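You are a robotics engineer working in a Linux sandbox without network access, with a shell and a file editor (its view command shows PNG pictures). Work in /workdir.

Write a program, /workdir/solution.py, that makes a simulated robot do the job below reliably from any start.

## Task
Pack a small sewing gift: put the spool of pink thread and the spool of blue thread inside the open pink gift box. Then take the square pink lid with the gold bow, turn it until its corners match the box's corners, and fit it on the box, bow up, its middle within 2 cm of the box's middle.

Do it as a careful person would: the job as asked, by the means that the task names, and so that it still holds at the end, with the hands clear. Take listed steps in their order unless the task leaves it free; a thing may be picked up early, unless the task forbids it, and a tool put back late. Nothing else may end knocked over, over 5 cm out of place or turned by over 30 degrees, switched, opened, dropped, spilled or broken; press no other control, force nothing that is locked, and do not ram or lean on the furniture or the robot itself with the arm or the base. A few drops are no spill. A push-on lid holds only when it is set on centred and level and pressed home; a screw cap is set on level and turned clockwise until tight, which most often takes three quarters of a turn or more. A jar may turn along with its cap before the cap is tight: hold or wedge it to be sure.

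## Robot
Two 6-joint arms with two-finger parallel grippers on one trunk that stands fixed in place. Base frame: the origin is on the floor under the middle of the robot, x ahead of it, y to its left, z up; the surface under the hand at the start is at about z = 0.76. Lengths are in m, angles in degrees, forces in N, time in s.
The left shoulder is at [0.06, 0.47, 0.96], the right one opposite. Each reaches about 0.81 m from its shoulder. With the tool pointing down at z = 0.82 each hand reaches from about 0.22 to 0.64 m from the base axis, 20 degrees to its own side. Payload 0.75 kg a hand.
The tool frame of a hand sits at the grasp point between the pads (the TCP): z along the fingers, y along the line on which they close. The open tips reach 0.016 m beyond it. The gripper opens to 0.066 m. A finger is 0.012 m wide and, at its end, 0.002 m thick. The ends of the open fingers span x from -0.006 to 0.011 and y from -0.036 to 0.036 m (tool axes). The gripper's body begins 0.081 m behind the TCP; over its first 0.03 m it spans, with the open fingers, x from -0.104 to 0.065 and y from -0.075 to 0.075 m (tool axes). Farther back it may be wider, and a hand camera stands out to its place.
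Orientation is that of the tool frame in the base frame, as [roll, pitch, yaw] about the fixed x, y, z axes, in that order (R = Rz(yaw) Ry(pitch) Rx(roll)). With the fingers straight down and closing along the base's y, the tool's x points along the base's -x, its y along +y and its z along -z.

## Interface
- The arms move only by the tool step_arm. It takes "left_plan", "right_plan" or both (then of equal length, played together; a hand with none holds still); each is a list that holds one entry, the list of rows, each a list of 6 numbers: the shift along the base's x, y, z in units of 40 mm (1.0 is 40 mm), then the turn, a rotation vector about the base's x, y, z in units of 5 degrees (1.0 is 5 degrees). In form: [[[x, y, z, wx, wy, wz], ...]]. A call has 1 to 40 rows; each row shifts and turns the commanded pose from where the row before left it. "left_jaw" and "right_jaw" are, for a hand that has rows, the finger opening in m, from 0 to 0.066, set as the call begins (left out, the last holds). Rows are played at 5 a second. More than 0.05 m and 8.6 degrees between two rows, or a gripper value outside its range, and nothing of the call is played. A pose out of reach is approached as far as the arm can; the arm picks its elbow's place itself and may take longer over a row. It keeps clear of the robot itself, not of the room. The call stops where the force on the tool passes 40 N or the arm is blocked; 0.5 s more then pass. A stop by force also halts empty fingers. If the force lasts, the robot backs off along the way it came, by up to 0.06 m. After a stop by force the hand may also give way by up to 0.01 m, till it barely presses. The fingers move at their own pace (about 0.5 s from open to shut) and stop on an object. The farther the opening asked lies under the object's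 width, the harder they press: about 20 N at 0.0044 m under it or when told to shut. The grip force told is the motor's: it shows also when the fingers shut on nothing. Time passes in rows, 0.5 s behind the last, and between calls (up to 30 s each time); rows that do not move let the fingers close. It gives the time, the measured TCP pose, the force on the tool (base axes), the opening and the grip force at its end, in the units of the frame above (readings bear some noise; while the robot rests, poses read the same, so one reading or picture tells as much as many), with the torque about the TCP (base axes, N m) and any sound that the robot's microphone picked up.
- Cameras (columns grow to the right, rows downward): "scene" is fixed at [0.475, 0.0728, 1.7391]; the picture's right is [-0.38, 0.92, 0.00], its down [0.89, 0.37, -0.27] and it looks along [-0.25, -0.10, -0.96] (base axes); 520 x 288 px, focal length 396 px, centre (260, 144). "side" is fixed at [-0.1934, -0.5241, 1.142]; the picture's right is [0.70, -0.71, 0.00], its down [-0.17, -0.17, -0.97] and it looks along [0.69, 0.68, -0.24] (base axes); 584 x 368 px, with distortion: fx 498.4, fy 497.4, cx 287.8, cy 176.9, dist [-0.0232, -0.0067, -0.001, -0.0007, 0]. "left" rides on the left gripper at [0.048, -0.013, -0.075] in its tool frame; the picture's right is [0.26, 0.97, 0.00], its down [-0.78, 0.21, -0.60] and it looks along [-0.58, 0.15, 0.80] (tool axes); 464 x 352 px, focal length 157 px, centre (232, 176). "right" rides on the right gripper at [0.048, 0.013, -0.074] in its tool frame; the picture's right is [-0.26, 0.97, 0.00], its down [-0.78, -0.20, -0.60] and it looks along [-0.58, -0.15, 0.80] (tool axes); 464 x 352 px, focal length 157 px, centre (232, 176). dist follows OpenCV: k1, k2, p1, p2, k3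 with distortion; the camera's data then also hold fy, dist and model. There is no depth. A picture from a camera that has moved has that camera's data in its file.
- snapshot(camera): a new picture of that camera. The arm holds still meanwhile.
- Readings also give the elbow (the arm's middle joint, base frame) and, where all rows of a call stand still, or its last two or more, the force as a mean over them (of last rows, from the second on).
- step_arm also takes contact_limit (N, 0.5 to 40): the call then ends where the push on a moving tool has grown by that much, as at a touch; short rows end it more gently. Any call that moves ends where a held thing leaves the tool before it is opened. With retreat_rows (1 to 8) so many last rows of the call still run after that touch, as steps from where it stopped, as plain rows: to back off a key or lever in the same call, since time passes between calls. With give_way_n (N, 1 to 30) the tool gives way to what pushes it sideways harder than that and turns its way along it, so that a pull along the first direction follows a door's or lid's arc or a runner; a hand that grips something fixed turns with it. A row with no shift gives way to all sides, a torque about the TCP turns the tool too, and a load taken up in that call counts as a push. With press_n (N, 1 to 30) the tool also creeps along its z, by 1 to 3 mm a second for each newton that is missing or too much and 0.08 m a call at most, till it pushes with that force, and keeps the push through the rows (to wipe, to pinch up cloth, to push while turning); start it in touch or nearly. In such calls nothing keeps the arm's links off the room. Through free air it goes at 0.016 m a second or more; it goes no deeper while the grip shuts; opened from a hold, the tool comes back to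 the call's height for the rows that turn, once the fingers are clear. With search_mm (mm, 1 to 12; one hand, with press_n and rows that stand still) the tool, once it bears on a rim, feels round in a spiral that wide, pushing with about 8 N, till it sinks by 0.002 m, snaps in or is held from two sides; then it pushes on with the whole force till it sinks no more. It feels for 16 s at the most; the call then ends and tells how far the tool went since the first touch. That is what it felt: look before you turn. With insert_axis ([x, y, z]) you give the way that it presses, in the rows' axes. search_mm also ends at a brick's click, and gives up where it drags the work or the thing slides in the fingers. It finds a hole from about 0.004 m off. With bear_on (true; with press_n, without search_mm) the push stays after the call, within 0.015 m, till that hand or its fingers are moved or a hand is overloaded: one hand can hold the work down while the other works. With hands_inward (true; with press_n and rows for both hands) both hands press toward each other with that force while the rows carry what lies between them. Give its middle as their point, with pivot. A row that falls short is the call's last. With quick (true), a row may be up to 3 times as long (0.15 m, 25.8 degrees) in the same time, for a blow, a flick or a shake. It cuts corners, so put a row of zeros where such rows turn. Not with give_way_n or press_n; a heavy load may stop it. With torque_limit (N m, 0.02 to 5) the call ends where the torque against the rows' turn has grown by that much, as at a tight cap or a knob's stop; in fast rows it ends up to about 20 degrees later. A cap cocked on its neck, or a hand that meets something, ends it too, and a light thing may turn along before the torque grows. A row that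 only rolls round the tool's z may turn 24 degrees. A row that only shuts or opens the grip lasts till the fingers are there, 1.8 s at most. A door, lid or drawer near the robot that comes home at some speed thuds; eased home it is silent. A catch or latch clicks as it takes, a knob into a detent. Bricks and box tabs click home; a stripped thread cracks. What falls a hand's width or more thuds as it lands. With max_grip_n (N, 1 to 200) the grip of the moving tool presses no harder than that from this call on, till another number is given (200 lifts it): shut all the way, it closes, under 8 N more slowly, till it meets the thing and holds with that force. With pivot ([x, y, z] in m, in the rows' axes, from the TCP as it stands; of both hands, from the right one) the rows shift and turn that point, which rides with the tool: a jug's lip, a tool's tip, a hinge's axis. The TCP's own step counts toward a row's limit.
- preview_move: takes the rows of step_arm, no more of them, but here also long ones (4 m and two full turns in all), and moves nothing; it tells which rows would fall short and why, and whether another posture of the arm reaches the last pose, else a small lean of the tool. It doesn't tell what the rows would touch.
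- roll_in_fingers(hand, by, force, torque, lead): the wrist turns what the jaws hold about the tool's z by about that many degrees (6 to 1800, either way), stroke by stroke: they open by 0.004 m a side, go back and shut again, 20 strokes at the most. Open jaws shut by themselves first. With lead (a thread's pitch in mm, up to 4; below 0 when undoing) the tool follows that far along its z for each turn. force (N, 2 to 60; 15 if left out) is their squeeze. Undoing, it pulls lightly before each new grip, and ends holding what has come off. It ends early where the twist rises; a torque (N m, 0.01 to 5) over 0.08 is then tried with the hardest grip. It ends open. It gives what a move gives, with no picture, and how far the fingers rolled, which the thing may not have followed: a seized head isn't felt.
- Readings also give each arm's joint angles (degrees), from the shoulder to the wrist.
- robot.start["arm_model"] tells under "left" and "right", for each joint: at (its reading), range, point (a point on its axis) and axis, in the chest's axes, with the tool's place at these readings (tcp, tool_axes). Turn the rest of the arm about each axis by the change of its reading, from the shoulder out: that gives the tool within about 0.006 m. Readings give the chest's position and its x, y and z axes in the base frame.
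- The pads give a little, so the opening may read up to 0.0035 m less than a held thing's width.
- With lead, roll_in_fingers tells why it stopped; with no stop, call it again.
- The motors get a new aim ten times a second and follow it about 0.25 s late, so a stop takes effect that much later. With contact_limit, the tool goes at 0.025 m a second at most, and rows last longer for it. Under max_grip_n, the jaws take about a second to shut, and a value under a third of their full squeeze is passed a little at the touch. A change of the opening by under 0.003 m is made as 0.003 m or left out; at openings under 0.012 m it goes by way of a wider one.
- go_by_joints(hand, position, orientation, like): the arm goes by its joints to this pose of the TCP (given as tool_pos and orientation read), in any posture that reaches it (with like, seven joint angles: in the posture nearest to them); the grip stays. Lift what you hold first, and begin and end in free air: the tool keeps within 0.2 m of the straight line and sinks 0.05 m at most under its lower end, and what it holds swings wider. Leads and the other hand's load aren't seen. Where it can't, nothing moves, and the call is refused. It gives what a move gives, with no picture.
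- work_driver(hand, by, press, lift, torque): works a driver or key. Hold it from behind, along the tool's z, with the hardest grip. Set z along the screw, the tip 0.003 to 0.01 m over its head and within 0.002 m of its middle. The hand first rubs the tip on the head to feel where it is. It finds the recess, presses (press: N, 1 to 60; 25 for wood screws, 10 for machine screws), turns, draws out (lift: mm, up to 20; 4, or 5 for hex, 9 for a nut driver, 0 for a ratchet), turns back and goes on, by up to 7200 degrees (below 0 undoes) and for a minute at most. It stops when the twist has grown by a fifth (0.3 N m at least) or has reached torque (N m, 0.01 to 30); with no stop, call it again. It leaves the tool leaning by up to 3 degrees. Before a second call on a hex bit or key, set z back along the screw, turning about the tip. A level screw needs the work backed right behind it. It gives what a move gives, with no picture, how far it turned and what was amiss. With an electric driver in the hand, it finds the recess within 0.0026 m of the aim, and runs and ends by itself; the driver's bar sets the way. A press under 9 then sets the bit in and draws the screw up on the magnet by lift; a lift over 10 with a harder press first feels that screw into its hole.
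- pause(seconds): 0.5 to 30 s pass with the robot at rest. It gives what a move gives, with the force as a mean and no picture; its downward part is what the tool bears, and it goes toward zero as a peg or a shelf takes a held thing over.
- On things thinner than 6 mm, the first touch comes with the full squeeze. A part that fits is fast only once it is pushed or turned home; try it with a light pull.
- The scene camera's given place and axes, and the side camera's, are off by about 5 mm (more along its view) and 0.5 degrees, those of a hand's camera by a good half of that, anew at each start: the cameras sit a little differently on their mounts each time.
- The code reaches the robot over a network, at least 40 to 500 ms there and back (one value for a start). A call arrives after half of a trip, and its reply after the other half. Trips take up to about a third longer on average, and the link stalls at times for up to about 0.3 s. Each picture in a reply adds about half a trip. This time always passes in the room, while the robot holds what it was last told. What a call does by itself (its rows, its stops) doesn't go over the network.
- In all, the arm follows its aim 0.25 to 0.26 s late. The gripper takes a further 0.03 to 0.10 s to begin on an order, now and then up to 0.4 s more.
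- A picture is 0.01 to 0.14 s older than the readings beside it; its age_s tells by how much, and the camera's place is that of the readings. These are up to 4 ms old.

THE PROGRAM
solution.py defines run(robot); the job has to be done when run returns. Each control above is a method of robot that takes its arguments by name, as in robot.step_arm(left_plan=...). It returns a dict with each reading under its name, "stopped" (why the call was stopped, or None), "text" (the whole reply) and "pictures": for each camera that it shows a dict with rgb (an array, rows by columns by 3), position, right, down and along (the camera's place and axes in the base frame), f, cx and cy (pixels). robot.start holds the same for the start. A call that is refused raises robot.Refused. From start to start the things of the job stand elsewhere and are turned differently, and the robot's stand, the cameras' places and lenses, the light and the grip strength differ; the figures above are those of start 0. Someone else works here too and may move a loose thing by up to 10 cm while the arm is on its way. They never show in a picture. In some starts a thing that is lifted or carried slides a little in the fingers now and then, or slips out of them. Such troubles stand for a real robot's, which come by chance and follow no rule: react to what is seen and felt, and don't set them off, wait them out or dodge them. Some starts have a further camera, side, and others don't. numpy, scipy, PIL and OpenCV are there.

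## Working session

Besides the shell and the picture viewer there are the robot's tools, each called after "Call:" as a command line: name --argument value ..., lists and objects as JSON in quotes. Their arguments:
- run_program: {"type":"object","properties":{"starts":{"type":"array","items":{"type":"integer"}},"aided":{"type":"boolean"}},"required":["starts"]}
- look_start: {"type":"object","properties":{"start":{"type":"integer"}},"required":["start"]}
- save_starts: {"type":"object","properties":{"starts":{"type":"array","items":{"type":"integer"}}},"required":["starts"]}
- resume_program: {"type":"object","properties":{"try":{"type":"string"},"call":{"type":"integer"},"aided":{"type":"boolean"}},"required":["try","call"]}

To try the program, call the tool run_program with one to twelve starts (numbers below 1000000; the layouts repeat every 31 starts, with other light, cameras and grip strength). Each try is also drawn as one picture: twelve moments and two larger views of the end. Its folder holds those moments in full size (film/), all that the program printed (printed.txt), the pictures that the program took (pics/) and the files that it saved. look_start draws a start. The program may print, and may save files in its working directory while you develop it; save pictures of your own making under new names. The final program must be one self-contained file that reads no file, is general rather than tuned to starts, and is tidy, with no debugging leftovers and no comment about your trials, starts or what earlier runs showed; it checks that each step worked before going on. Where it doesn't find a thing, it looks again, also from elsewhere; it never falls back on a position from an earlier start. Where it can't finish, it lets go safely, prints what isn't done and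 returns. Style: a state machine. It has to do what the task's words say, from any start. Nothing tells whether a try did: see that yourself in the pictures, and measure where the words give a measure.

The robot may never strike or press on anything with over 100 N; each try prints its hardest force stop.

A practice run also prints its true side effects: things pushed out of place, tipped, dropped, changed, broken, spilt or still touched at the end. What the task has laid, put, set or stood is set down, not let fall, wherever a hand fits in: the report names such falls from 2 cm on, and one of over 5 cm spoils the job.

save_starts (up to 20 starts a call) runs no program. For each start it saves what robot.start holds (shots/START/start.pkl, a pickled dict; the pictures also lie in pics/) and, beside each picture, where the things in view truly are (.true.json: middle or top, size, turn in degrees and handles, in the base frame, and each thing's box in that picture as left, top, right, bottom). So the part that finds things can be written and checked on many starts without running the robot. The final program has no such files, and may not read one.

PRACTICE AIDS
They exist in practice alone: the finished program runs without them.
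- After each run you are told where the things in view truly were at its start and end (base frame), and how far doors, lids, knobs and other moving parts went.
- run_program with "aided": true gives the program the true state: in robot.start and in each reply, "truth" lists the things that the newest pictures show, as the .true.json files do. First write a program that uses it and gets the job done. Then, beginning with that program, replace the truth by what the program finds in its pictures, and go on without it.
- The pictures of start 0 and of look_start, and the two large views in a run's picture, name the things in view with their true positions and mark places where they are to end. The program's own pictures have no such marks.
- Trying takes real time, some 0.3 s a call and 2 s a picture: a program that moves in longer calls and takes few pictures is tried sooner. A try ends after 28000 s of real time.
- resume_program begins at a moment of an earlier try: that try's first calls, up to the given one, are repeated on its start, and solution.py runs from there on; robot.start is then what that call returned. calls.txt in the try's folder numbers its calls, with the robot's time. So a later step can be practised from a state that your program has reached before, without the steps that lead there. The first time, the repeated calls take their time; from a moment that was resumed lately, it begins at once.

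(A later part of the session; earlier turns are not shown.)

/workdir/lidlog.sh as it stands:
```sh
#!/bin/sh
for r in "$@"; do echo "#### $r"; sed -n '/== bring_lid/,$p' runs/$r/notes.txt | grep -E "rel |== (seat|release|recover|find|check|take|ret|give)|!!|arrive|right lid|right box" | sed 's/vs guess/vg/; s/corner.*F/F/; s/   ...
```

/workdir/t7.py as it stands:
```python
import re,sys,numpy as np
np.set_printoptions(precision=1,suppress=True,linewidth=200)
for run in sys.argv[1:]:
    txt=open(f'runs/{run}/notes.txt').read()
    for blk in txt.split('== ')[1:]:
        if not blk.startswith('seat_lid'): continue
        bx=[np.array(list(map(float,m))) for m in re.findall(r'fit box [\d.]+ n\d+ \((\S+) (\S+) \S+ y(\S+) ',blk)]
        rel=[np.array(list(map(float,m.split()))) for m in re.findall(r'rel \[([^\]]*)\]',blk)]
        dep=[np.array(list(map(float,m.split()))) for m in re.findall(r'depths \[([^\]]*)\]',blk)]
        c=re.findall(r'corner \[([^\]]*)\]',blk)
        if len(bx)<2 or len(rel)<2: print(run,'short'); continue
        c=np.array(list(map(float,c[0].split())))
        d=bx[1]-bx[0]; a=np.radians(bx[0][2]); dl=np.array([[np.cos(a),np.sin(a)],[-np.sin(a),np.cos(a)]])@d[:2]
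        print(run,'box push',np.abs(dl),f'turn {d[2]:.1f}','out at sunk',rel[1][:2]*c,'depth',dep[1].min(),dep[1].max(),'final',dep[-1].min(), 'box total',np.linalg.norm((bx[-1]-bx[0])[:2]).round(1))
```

Call:
run_program --starts '[10,4,5,7]' --aided true

```text
start 10: the program ran to its end; ended at 153 s after 90 calls; force stops 0; side effects: none; picture: runs/010_start10/film.png
truly, at the start (base frame, m): thread spool middle [0.371, -0.231, 0.781], turned -36.0 degrees; gift box top [0.271, -0.035, 0.764], turned 94.0 degrees; thread spool middle [0.343, -0.154, 0.781], turned 109.0 degrees; box lid middle [0.288, 0.244, 0.786], turned 121.0 degrees; gift box middle [0.271, -0.035, 0.808], turned 94.0 degrees; thread spool middle [0.345, -0.301, 0.781], turned -90.0 degrees; left clip lever middle [0.562, -0.252, 0.788], turned to -1.4 degrees (shut -29.0, open 20.0); binder clip middle [0.549, -0.244, 0.78], turned -123.0 degrees; napkin box lid middle [0.7, -0.307, 0.808], turned to -0.0 degrees (shut 0.0, open 150.0); red stitched napkin middle [0.703, -0.305, 0.786], its own corners [[0.63, -0.261, 0.786], [0.629, -0.264, 0.786], [0.634, -0.263, 0.788], [0.634, -0.26, 0.788]], 27% lying open; clear napkin box middle [0.704, -0.306, 0.795], turned -76.0 degrees; journal cover middle [0.72, -0.325, 0.776], turned to -0.0 degrees (shut 180.0, open 0.0); ink pencil middle [0.687, -0.134, 0.768], turned -90.0 degrees; frosted plastic board middle [0.718, -0.291, 0.767], turned -90.0 degrees; ink pencil middle [0.688, -0.123, 0.768], turned -90.0 degrees; ink pencil middle [0.69, -0.112, 0.768], turned -90.0 degrees
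truly, at the end (base frame, m): thread spool middle [0.271, -0.056, 0.785], turned 20.0 degrees; thread spool middle [0.268, -0.015, 0.785], turned 110.0 degrees; box lid middle [0.272, -0.034, 0.857], turned 94.0 degrees; gift box middle [0.272, -0.035, 0.808], turned 94.0 degrees; thread spool middle [0.345, -0.301, 0.781], turned -90.0 degrees; right clip lever middle [0.564, -0.63, 0.788], turned to -1.3 degrees (shut -29.0, open 20.0); binder clip middle [0.551, -0.639, 0.78], turned -52.0 degrees
truly, parts that move: left clip lever turns from -29 (shut) to 20 (open) degrees: -1.4 at the start, -1.4 to -1.4 on the way, -1.4 at the end; napkin box lid turns from 0 (shut) to 150 (open) degrees: -0 at the start, -0 to -0 on the way, -0 at the end; journal cover turns from 180 (shut) to 0 (open) degrees: -0 at the start, -0 to -0 on the way, -0 at the end; right clip lever turns from -29 (shut) to 20 (open) degrees: -1.3 at the start, -1.3 to -1.3 on the way, -1.3 at the end
Done: both spools are in the box and the lid is on.
sur ib fs as ts ib ps ib fs as ts ib ps ib fl tl wb bl wb bl sl rl cl fin t152.6

start 4: the program ran to its end; ended at 323 s after 201 calls; force stops 0; side effects: none; picture: runs/010_start4/film.png
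truly, at the start (base frame, m): thread spool middle [0.46, -0.303, 0.781], turned -179.0 degrees; gift box top [0.398, 0.017, 0.764], turned -165.0 degrees; thread spool middle [0.401, -0.133, 0.781], turned -106.0 degrees; box lid middle [0.414, 0.278, 0.786], turned -1.0 degrees; gift box middle [0.398, 0.017, 0.808], turned -165.0 degrees; thread spool middle [0.345, -0.33, 0.781], turned -90.0 degrees; left clip lever middle [0.562, -0.252, 0.788], turned to -1.4 degrees (shut -29.0, open 20.0); binder clip middle [0.549, -0.244, 0.78], turned -123.0 degrees
truly, at the end (base frame, m): thread spool middle [0.389, 0.012, 0.785], turned 180.0 degrees; thread spool middle [0.425, 0.029, 0.785], turned 4.0 degrees; box lid middle [0.407, 0.02, 0.857], turned -68.0 degrees; gift box middle [0.407, 0.021, 0.808], turned -158.0 degrees; thread spool middle [0.345, -0.33, 0.781], turned -90.0 degrees; right clip lever middle [0.564, -0.63, 0.788], turned to -1.3 degrees (shut -29.0, open 20.0); binder clip middle [0.552, -0.639, 0.78], turned -52.0 degrees
truly, parts that move: left clip lever turns from -29 (shut) to 20 (open) degrees: -1.4 at the start, -1.4 to -1.4 on the way, -1.4 at the end; right clip lever turns from -29 (shut) to 20 (open) degrees: -1.3 at the start, -1.3 to -1.3 on the way, -1.3 at the end; napkin box lid turns from 0 (shut) to 150 (open) degrees: -0 at the start, -0 to -0 on the way, -0 at the end; journal cover turns from 180 (shut) to 0 (open) degrees: -0 at the start, -0 to -0 on the way, -0 at the end
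Done: both spools are in the box and the lid is on.
sur ib fs as ts ib ps ib fs as ts ib ps ho as ts ib ps ib fl tl wb bl sl bl sl bl sl bl sl bl sl bl sl bl sl bl sl rl cl fin t322.9

start 5: the program ran to its end; ended at 287 s after 152 calls; force stops 0; side effects: none; picture: runs/010_start5/film.png
truly, at the start (base frame, m): thread spool middle [0.455, -0.088, 0.781], turned 30.0 degrees; gift box top [0.362, 0.063, 0.764], turned 71.0 degrees; thread spool middle [0.324, -0.13, 0.781], turned -121.0 degrees; box lid middle [0.292, 0.273, 0.786], turned 145.0 degrees; gift box middle [0.362, 0.063, 0.808], turned 71.0 degrees; thread spool middle [0.345, -0.267, 0.781], turned -90.0 degrees
truly, at the end (base frame, m): thread spool middle [0.346, 0.065, 0.785], turned 33.0 degrees; thread spool middle [0.389, 0.051, 0.785], turned -95.0 degrees; box lid middle [0.369, 0.058, 0.857], turned 76.0 degrees; gift box middle [0.369, 0.059, 0.808], turned 76.0 degrees; thread spool middle [0.345, -0.267, 0.781], turned -90.0 degrees; right clip lever middle [0.564, -0.63, 0.788], turned to -1.3 degrees (shut -29.0, open 20.0); binder clip middle [0.552, -0.639, 0.78], turned -52.0 degrees
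truly, parts that move: left clip lever turns from -29 (shut) to 20 (open) degrees: -1.4 at the start, -1.4 to -1.4 on the way, -1.4 at the end; right clip lever turns from -29 (shut) to 20 (open) degrees: -1.3 at the start, -1.3 to -1.3 on the way, -1.3 at the end
Done: both spools are in the box and the lid is on.
sur ib fs as ts ib ps ho ho as ts ib ps ib fs as ts ib ps ho as ts ib ps ib fl tl wb bl sl bl sl bl sl rl cl fin t287.2

start 7: the program ran to its end; ended at 259 s after 140 calls; force stops 0; side effects: none; picture: runs/010_start7/film.png
truly, at the start (base frame, m): thread spool middle [0.397, -0.209, 0.781], turned 172.0 degrees; gift box top [0.365, 0.062, 0.764], turned -87.0 degrees; thread spool middle [0.354, -0.136, 0.781], turned 50.0 degrees; box lid middle [0.348, 0.29, 0.786], turned 168.0 degrees; gift box middle [0.365, 0.062, 0.808], turned -87.0 degrees; thread spool middle [0.345, -0.223, 0.781], turned -90.0 degrees
truly, at the end (base frame, m): thread spool middle [0.368, 0.037, 0.785], turned 139.0 degrees; thread spool middle [0.369, 0.077, 0.785], turned 6.0 degrees; box lid middle [0.367, 0.059, 0.857], turned -178.0 degrees; gift box middle [0.367, 0.059, 0.808], turned -87.0 degrees; thread spool middle [0.345, -0.223, 0.781], turned -90.0 degrees; left clip lever middle [0.562, -0.352, 0.788], turned to -1.4 degrees (shut -29.0, open 20.0); binder clip middle [0.549, -0.344, 0.78], turned -123.0 degrees
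truly, parts that move: left clip lever turns from -29 (shut) to 20 (open) degrees: -1.4 at the start, -1.4 to -1.4 on the way, -1.4 at the end
A move was cut short: stopped in row 5 (left hand): the held thing left the tool; the commanded pose is now the measured one
Done: both spools are in the box and the lid is on.
sur ib fs as ts ib ps ho as ts ib ps ib fs as ts ib ps ho as ts ib ps ib fl tl rec fl tl wb bl sl rl cl fin t258.6
```

```bash
cd /workdir; ./lidlog.sh 010_start4 | head -90; python3 t7.py 010_start4 010_start5 010_start7 010_start10
```

```text
#### 010_start4
 pic 86 right lid[386, 21, 909]y-75t3 box[398, 17, 808]y-165t0
 rel [-8.5 -9. 25. ] [ 2.7 -2.1 0.3] depths [-19.1 -25.7 -24.2 -30.8] vg [-1.4 -1.2 0.1 1.4 1.3 -0. ] F [-13.8, 17.8, -3.5]
 arrive 87 (386.0 21.4 934.6 h-75 l20.5) miss [ 0. -1.2 0.3 0.1 -0.2 -0.4] bend 64 F [15.2, -20.7, 0.0] 0.015
 pic 88 right lid[389, 19, 904]y-75t7 box[398, 17, 808]y-165t0
 rel [-4.1 -4.7 20. ] [ 5. -5. -0.4] depths [ -7.8 -20. -20. -32.1] vg [ 0.9 0. -0.3 -0.1 0.1 -0. ] F [15.2, -20.7, 0.0]
== seat_lid left call 88 t182.0
 arrive 89 (384.8 21.5 920.9 h-75 l20.5) miss [-1.1 0.9 0.2 -0. 0.1 -0.1] bend 66 F [-4.1, 6.3, 1.9] 0.015
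 pic 90 right lid[387, 21, 889]y-75t7 box[398, 17, 808]y-165t0
 rel [-6.3 -7.5 5.6] [ 4.5 -4.7 0.2] depths [ 5.5 -5.5 -5.8 -16.7] vg [-1. -0.7 -0.5 0.2 0.4 0.3] F [-4.1, 6.3, 1.9]
 arrive 91 (392.5 18.3 920.2 h-76 l20.8) miss [-0.7 0.2 -0.6 0.3 0.2 0.1] bend 63 F [-9.9, 13.3, -0.6] 0.015
 pic 93 right lid[399, 15, 876]y-75t5 box[400, 16, 809]y-165t1
 rel [ 2.2 -0.9 -6.7] [ 5.5 0.4 -1.2] depths [12.8 -0.5 13.9 0.6] vg [-0.7 0.8 1.9 4.4 -1.1 -1.6] F [-13.3, 14.5, 1.1]
 pic 98 right lid[389, 19, 917]y-76t5 box[401, 17, 808]y-165t0
 rel [-5.6 -8.6 33.2] [ 3.9 -3.9 -0.5] depths [-23.7 -33.2 -33.2 -42.7] vg [-1.1 -1. 0.3 0.9 1.4 0.1] F [16.0, -20.3, 0.3]
 arrive 100 (388.7 22.0 934.6 h-76 l24.8) miss [ 1.2 0. 0.8 -0.3 -0.3 0.2] bend 68 F [-9.7, 12.2, -0.3] 0.015
 pic 101 right lid[394, 19, 905]y-75t7 box[401, 17, 808]y-165t0
 rel [-3.8 -3.8 20.8] [ 5.4 -5.2 -0.1] depths [ -8.1 -21. -20.6 -33.5] vg [ 0.5 -0.8 -0. 0.2 -0.2 -0.3] F [-9.7, 12.2, -0.3]
== seat_lid left call 101 t196.9
 arrive 102 (388.1 23.4 920.6 h-76 l24.9) miss [-1.3 0.7 -0.1 -0.1 0. -0. ] bend 71 F [3.1, -2.9, 5.7] 0.015
 pic 103 right lid[390, 21, 890]y-75t7 box[401, 17, 808]y-165t0
 rel [-6.5 -6.9 5.3] [ 4.7 -5. 0. ] depths [ 6.3 -4.9 -5.7 -17. ] vg [-0.1 0. -0.5 0. 0.3 0.1] F [3.1, -2.9, 5.7]
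 arrive 104 (395.1 19.2 919.9 h-76 l25.0) miss [-0.9 -0. -1.8 0.3 0.4 -0.1] bend 68 F [-14.6, 16.1, -2.5] 0.015
 pic 106 right lid[400, 15, 876]y-75t4 box[402, 17, 809]y-165t1
 rel [ 0.9 -1.7 -7.8] [ 4.2 1.6 -1. ] depths [10.8 0.8 14.7 4.7] vg [-1.9 1.8 1.2 5.1 0.5 -0.9] F [-14.2, 13.9, 0.9]
 pic 111 right lid[391, 19, 917]y-75t5 box[402, 19, 808]y-165t0
 rel [-3.8 -7.6 32.8] [ 3.9 -4.1 -0.1] depths [-23.2 -32.5 -33.1 -42.4] vg [-1.3 -1.1 -0.1 1. 1.2 0.2] F [14.4, -18.1, -0.2]
 arrive 112 (389.1 24.8 934.5 h-76 l30.5) miss [-1. 0.7 0.8 0. 0. -0.4] bend 75 F [14.2, -17.2, -0.8] 0.015
 pic 113 right lid[392, 22, 905]y-76t7 box[402, 19, 808]y-165t0
 rel [-5.6 -5.6 20.6] [ 5. -4.8 -0.4] depths [ -8.7 -20.9 -20.3 -32.4] vg [ 1. -0.7 -0.2 0.2 -0. -0.1] F [14.2, -17.2, -0.8]
== seat_lid left call 113 t210.6
 arrive 114 (388.0 25.9 920.7 h-75 l30.6) miss [ 1. 1.6 1.4 -0. -0.6 0.1] bend 77 F [2.5, -3.4, 5.5] 0.015
 pic 115 right lid[393, 23, 892]y-75t7 box[402, 19, 808]y-165t0
 rel [-6.4 -4.2 7.6] [ 5.4 -5. 0. ] depths [ 4.9 -8.2 -7.1 -20.2] vg [-0.5 -0.4 0.2 0.1 0.1 -0.1] F [2.5, -3.4, 5.5]
 arrive 117 (395.4 22.3 919.2 h-75 l30.8) miss [ 0.4 -0.1 -0.1 0.1 0.2 -0.2] bend 74 F [1.2, -1.8, -8.0] 0.015
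 pic 119 right lid[400, 17, 875]y-75t4 box[402, 19, 809]y-165t1
 rel [ 0.3 -1.7 -7.8] [ 4. 1.7 -1.1] depths [10.5 0.9 14.7 5.1] vg [-1.8 2.2 1.1 5.2 0.6 -1.1] F [-13.8, 13.5, 1.2]
 pic 124 right lid[392, 21, 919]y-76t5 box[402, 21, 808]y-164t0
 rel [-4. -7.3 34.2] [ 4.4 -3.8 -1.1] depths [-24.4 -35.1 -33.4 -44.1] vg [-1.3 -1.2 0.1 0.7 1. 0.1] F [13.9, -15.5, -1.2]
 arrive 126 (389.2 27.7 933.9 h-75 l36.3) miss [ 0.6 1.2 0.1 -0. -0.3 0.2] bend 81 F [-11.4, 14.3, -1.0] 0.015
 pic 127 right lid[394, 24, 904]y-74t7 box[402, 21, 808]y-164t0
 rel [-5.1 -4. 20.3] [ 5.4 -4.6 -0.2] depths [ -8.2 -21.2 -19.3 -32.3] vg [ 0.7 -1.2 0.2 0.5 -0.1 -0.4] F [-11.4, 14.3, -1.0]
== seat_lid left call 127 t226.3
 arrive 128 (388.3 29.6 919.7 h-74 l36.7) miss [-0.7 -1.4 1.6 -0.2 -0.1 -0.3] bend 83 F [2.7, -1.8, 6.9] 0.015
 pic 129 right lid[391, 22, 891]y-74t7 box[402, 21, 808]y-164t0
 rel [-4. -6.9 7.3] [ 4.8 -5.1 -0.1] depths [ 4.6 -7. -7.6 -19.1] vg [-0.2 -0.1 -0.3 0.1 0.2 0.2] F [2.7, -1.8, 6.9]
 arrive 130 (395.5 25.9 918.8 h-74 l36.8) miss [-1.2 0.1 -2. 0.4 0.2 -0. ] bend 81 F [-14.0, 13.7, -1.0] 0.015
 pic 132 right lid[402, 20, 871]y-74t4 box[403, 20, 808]y-164t0
 rel [ 2.9 -2.3 -11.2] [ 3.9 -3.4 -3. ] depths [20. 10.4 11.9 2.4] vg [-2.4 -4.7 2.2 -0.1 -1. -2.7] F [-13.0, 11.7, 1.2]
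 pic 137 right lid[392, 19, 918]y-74t6 box[403, 19, 808]y-164t0
 rel [-3.2 -7.9 33.9] [ 4.3 -4.2 0.5] depths [-23.7 -34. -33.8 -44.2] vg [-1.3 -1.5 0.5 0.9 1. 0.4] F [15.7, -15.9, -1.7]
 arrive 139 (390.0 26.7 933.4 h-74 l36.7) miss [ 0.4 0.7 -1.4 0.2 0.1 -0.1] bend 81 F [-13.4, 13.2, -0.3] 0.015
 pic 140 right lid[395, 22, 902]y-74t7 box[403, 19, 808]y-164t0
 rel [-5.2 -4.4 18.4] [ 5.2 -4.5 -0.7] depths [ -6.8 -19.4 -17.5 -30.1] vg [ 1. -0.9 -0.1 0.3 -0.2 -0.5] F [-13.4, 13.2, -0.3]
== seat_lid left call 140 t241.3
 arrive 141 (389.1 28.1 919.4 h-74 l36.9) miss [ 0.6 -0.3 1.8 -0.1 -0. -0.2] bend 82 F [1.5, -2.0, 7.3] 0.015
 pic 142 right lid[394, 22, 892]y-74t7 box[403, 19, 808]y-164t0
 rel [-4.4 -5.6 8. ] [ 4.7 -5. 0.1] depths [ 3.6 -7.6 -8.4 -19.7] vg [-0.3 -0.7 0.3 -0. 0.3 0.3] F [1.5, -2.0, 7.3]
 arrive 144 (396.3 24.8 917.9 h-74 l37.0) miss [ 0.5 -0.7 0.5 -0.1 -0.1 0.2] bend 81 F [-13.2, 13.3, -1.5] 0.015
 pic 146 right lid[404, 19, 871]y-73t4 box[404, 18, 808]y-163t0
 rel [ 3.5 -2.7 -10.6] [ 4.5 -3.5 -3.7] depths [20.2 9.1 12.2 1. ] vg [-2.7 -5.3 2.2 0.2 -1.6 -3.5] F [-14.1, 13.6, -1.1]
 pic 151 right lid[394, 18, 919]y-73t6 box[404, 18, 808]y-164t0
 rel [-3.7 -7.9 34.5] [ 4.2 -4.2 0.8] depths [-24.3 -34.4 -34.6 -44.7] vg [-1.5 -1.4 0.2 0.7 1.1 0.4] F [14.9, -16.5, -0.6]
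 arrive 155 (391.6 24.9 933.6 h-74 l36.7) miss [ 0.5 -0.6 0.2 0. -0.1 -0.1] bend 80 F [11.2, -11.5, -5.2] 0.015
 pic 156 right lid[396, 19, 904]y-74t7 box[404, 18, 808]y-164t0
 rel [-3.6 -4.6 20.4] [ 5. -4.7 -0.4] depths [ -8.6 -20.8 -19.9 -32.1] vg [ 0.9 -1. 0.1 0.2 0. -0.3] F [11.2, -11.5, -5.2]
== seat_lid left call 156 t259.4
 arrive 157 (390.4 26.3 919.4 h-74 l36.9) miss [-0.3 0.4 1.8 -0.4 -0.2 -0. ] bend 83 F [2.5, -2.3, 6.7] 0.015
 pic 158 right lid[394, 21, 892]y-74t7 box[404, 18, 808]y-164t0
 rel [-5.1 -6. 8. ] [ 5.1 -5.2 -0. ] depths [ 4.5 -7.8 -8.2 -20.5] vg [-0.3 -0.5 0.1 0.1 0. 0.1] F [2.5, -2.3, 6.7]
 arrive 160 (397.9 23.1 918.1 h-74 l37.1) miss [ 0.2 -1.1 0.9 0. 0.1 -0.2] bend 80 F [3.3, -4.3, -3.4] 0.015
 pic 162 right lid[405, 18, 870]y-73t4 box[406, 16, 808]y-163t0
 rel [ 3.3 -3.2 -11.1] [ 4.7 -3.4 -3.7] depths [20.9 9.2 13. 1.3] vg [-2.9 -5.8 2.5 -0. -1.9 -3.7] F [-14.8, 12.4, -0.6]
 pic 167 right lid[395, 16, 917]y-73t6 box[407, 17, 808]y-163t0
 rel [-3.3 -9. 33.1] [ 3.9 -4. -0.1] depths [-23.6 -33.1 -33.2 -42.6] vg [-1.9 -1.5 0.4 1. 1.1 0.5] F [15.5, -15.7, -1.9]
 arrive 169 (393.5 24.6 933.2 h-73 l37.0) miss [ 0.4 1. -0.1 0.3 -0. 0.3] bend 80 F [-13.1, 14.5, -0.8] 0.015
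 pic 170 right lid[398, 21, 904]y-73t7 box[407, 17, 808]y-163t0
 rel [-4.9 -4.6 20. ] [ 5.3 -4.7 -0.3] depths [ -7.8 -20.7 -19.2 -32.1] vg [ 0.7 -1.7 0.2 -0. -0.3 -0.6] F [-13.1, 14.5, -0.8]
== seat_lid left call 170 t275.3
 arrive 171 (392.9 26.6 919.1 h-73 l36.8) miss [-0.8 -0.7 0.9 -0.3 -0.1 -0.1] bend 82 F [1.3, -2.3, 5.8] 0.015
 pic 172 right lid[396, 20, 890]y-73t7 box[407, 17, 808]y-163t0
 rel [-4.7 -6.9 6.9] [ 5.1 -5.1 -0.3] depths [ 5.4 -6.9 -6.9 -19.2] vg [-0.3 -0.1 -0. 0.2 -0.1 -0.2] F [1.3, -2.3, 5.8]
 arrive 173 (400.5 23.1 918.0 h-73 l37.0) miss [-1.3 0.2 -1.4 0.3 -0. -0.2] bend 80 F [-13.4, 12.7, -0.5] 0.015
 pic 175 right lid[406, 18, 871]y-72t5 box[407, 19, 808]y-163t0
 rel [ 3.8 -4.2 -11. ] [ 5.6 -0.1 -4. ] depths [17.6 4.1 17.9 4.3] vg [-3.3 -0.6 1.6 3.6 -1.9 -3.7] F [-11.6, 11.3, 0.1]
 pic 177 right lid[409, 19, 860]y-69t3 box[408, 20, 808]y-159t0
 rel [ 3.5 -5.6 -20.5] [ 2. 2.3 -5.5] depths [19.9 15.4 25.7 21.2] vg [-2.6 -0.2 0.4 3.5 -0.1 -1.8] F [1.0, -1.9, 11.4]
 pic 182 right lid[396, 19, 920]y-70t6 box[407, 23, 808]y-159t0
 rel [ -0. -10.1 36.1] [ 4.8 -4.6 -1.9] depths [-24.7 -36.5 -35.7 -47.5] vg [-2.2 -2.5 0.5 0.9 0.3 -0.6] F [13.7, -13.9, -3.0]
 arrive 184 (394.4 30.9 932.5 h-68 l40.0) miss [ 0.3 0.6 -0.3 0.2 0.1 0.1] bend 85 F [-11.2, 14.6, -0.8] 0.015
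010_start4 box push [2.3 1. ] turn -0.6 out at sunk [-2.2  0.9] depth -0.5 13.9 final -0.5 box total 2.5
010_start4 box push [0.6 0.2] turn -0.1 out at sunk [-0.9  1.7] depth 0.8 14.7 final 0.8 box total 0.6
010_start4 box push [0.7 0.1] turn -0.3 out at sunk [-0.3  1.7] depth 0.9 14.7 final 0.9 box total 0.7
010_start4 box push [0.5 1.6] turn 0.5 out at sunk [-2.9  2.3] depth 2.4 20.0 final 2.4 box total 1.7
010_start4 box push [0.8 2.2] turn 0.4 out at sunk [-3.5  2.7] depth 1.0 20.2 final 1.0 box total 2.4
010_start4 box push [0.5 2. ] turn 0.4 out at sunk [-3.3  3.2] depth 1.3 20.9 final 1.3 box total 2.1
010_start4 box push [1.3 1.8] turn 0.1 out at sunk [-3.8  4.2] depth 4.1 17.9 final 15.4 box total 2.9
010_start4 box push [0.4 0.7] turn 0.4 out at sunk [ 0.4 -0.6] depth 7.9 19.6 final 26.2 box total 1.4
010_start5 box push [0.4 1.2] turn 0.4 out at sunk [-0.9 -0.2] depth 2.9 20.2 final 2.9 box total 1.3
010_start5 short
010_start5 box push [0.6 0.4] turn 0.2 out at sunk [ 1.9 -0.8] depth 9.5 16.8 final 25.1 box total 1.6
010_start7 box push [1.3 1.2] turn 0.0 out at sunk [0.6 0.9] depth 4.3 18.8 final 25.6 box total 3.4
010_start10 box push [0.7 0.4] turn 0.0 out at sunk [-0.4  0.1] depth 6.7 17.3 final 24.4 box total 1.0
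```

```bash
cd /workdir && python3 show.py 010_start4 2 2 90 93 129 132 175 177; grep -A3 -E "pic (90|93|129|132|146|175|177) " runs/010_start4/notes.txt | cut -c1-150
```

```text
  pic 90 right lid[387, 21, 889]y-75t7 box[398, 17, 808]y-165t0
    fit lid 0.67 n70 (387.7 18.3 863.3 y-75.0 t5.3)
    fit box 0.99 n75 (395.2 16.1 760.5 y14.9 t1.3)
    rel [-6.3 -7.5  5.6] [ 4.5 -4.7  0.2] depths [  5.5  -5.5  -5.8 -16.7] vs guess [-1.  -0.7 -0.5  0.2  0.4  0.3] corner [-1. -1.] F [-4.1, 6.3, 1.9
--
  pic 93 right lid[399, 15, 876]y-75t5 box[400, 16, 809]y-165t1
    fit lid 0.60 n67 (398.6 11.7 850.9 y-77.0 t5.3)
    fit box 1.00 n49 (397.7 15.7 760.7 y14.3 t1.4)
    rel [ 2.2 -0.9 -6.7] [ 5.5  0.4 -1.2] depths [12.8 -0.5 13.9  0.6] vs guess [-0.7  0.8  1.9  4.4 -1.1 -1.6] corner [-1. -1.] F [-13.3, 14.5, 1.1]
--
  pic 129 right lid[391, 22, 891]y-74t7 box[402, 21, 808]y-164t0
    fit lid 0.67 n71 (393.2 19.9 865.0 y-74.7 t5.7)
    fit box 1.00 n81 (399.4 19.8 760.6 y15.4 t1.4)
    rel [-4.  -6.9  7.3] [ 4.8 -5.1 -0.1] depths [  4.6  -7.   -7.6 -19.1] vs guess [-0.2 -0.1 -0.3  0.1  0.2  0.2] corner [-1. -1.] F [2.7, -1.8, 6.9
--
  pic 132 right lid[402, 20, 871]y-74t4 box[403, 20, 808]y-164t0
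    fit lid 0.57 n63 (400.2 13.4 846.3 y-77.2 t4.0)
    fit box 1.00 n51 (400.3 18.4 760.6 y15.9 t1.4)
    rel [  2.9  -2.3 -11.2] [ 3.9 -3.4 -3. ] depths [20.  10.4 11.9  2.4] vs guess [-2.4 -4.7  2.2 -0.1 -1.  -2.7] corner [-1. -1.] F [-13.0, 11.7, 1.
--
  pic 146 right lid[404, 19, 871]y-73t4 box[404, 18, 808]y-163t0
    fit lid 0.54 n59 (401.7 10.8 846.9 y-77.3 t4.6)
    fit box 1.00 n49 (402.1 16.5 760.6 y16.4 t1.3)
    rel [  3.5  -2.7 -10.6] [ 4.5 -3.5 -3.7] depths [20.2  9.1 12.2  1. ] vs guess [-2.7 -5.3  2.2  0.2 -1.6 -3.5] corner [-1. -1.] F [-14.1, 13.6, -1
--
  pic 175 right lid[406, 18, 871]y-72t5 box[407, 19, 808]y-163t0
    fit lid 0.51 n57 (402.9 12.0 846.2 y-76.8 t5.3)
    fit box 1.00 n48 (404.6 18.5 760.3 y17.2 t1.3)
    rel [  3.8  -4.2 -11. ] [ 5.6 -0.1 -4. ] depths [17.6  4.1 17.9  4.3] vs guess [-3.3 -0.6  1.6  3.6 -1.9 -3.7] corner [-1. -1.] F [-11.6, 11.3, 0.
  pic 177 right lid[409, 19, 860]y-69t3 box[408, 20, 808]y-159t0
    fit lid 0.48 n53 (402.5 12.2 836.7 y-75.3 t3.9)
    fit box 1.00 n43 (405.5 18.8 760.3 y20.3 t1.3)
    rel [  3.5  -5.6 -20.5] [ 2.   2.3 -5.5] depths [19.9 15.4 25.7 21.2] vs guess [-2.6 -0.2  0.4  3.5 -0.1 -1.8] corner [-1. -1.] F [1.0, -1.9, 11.4
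```

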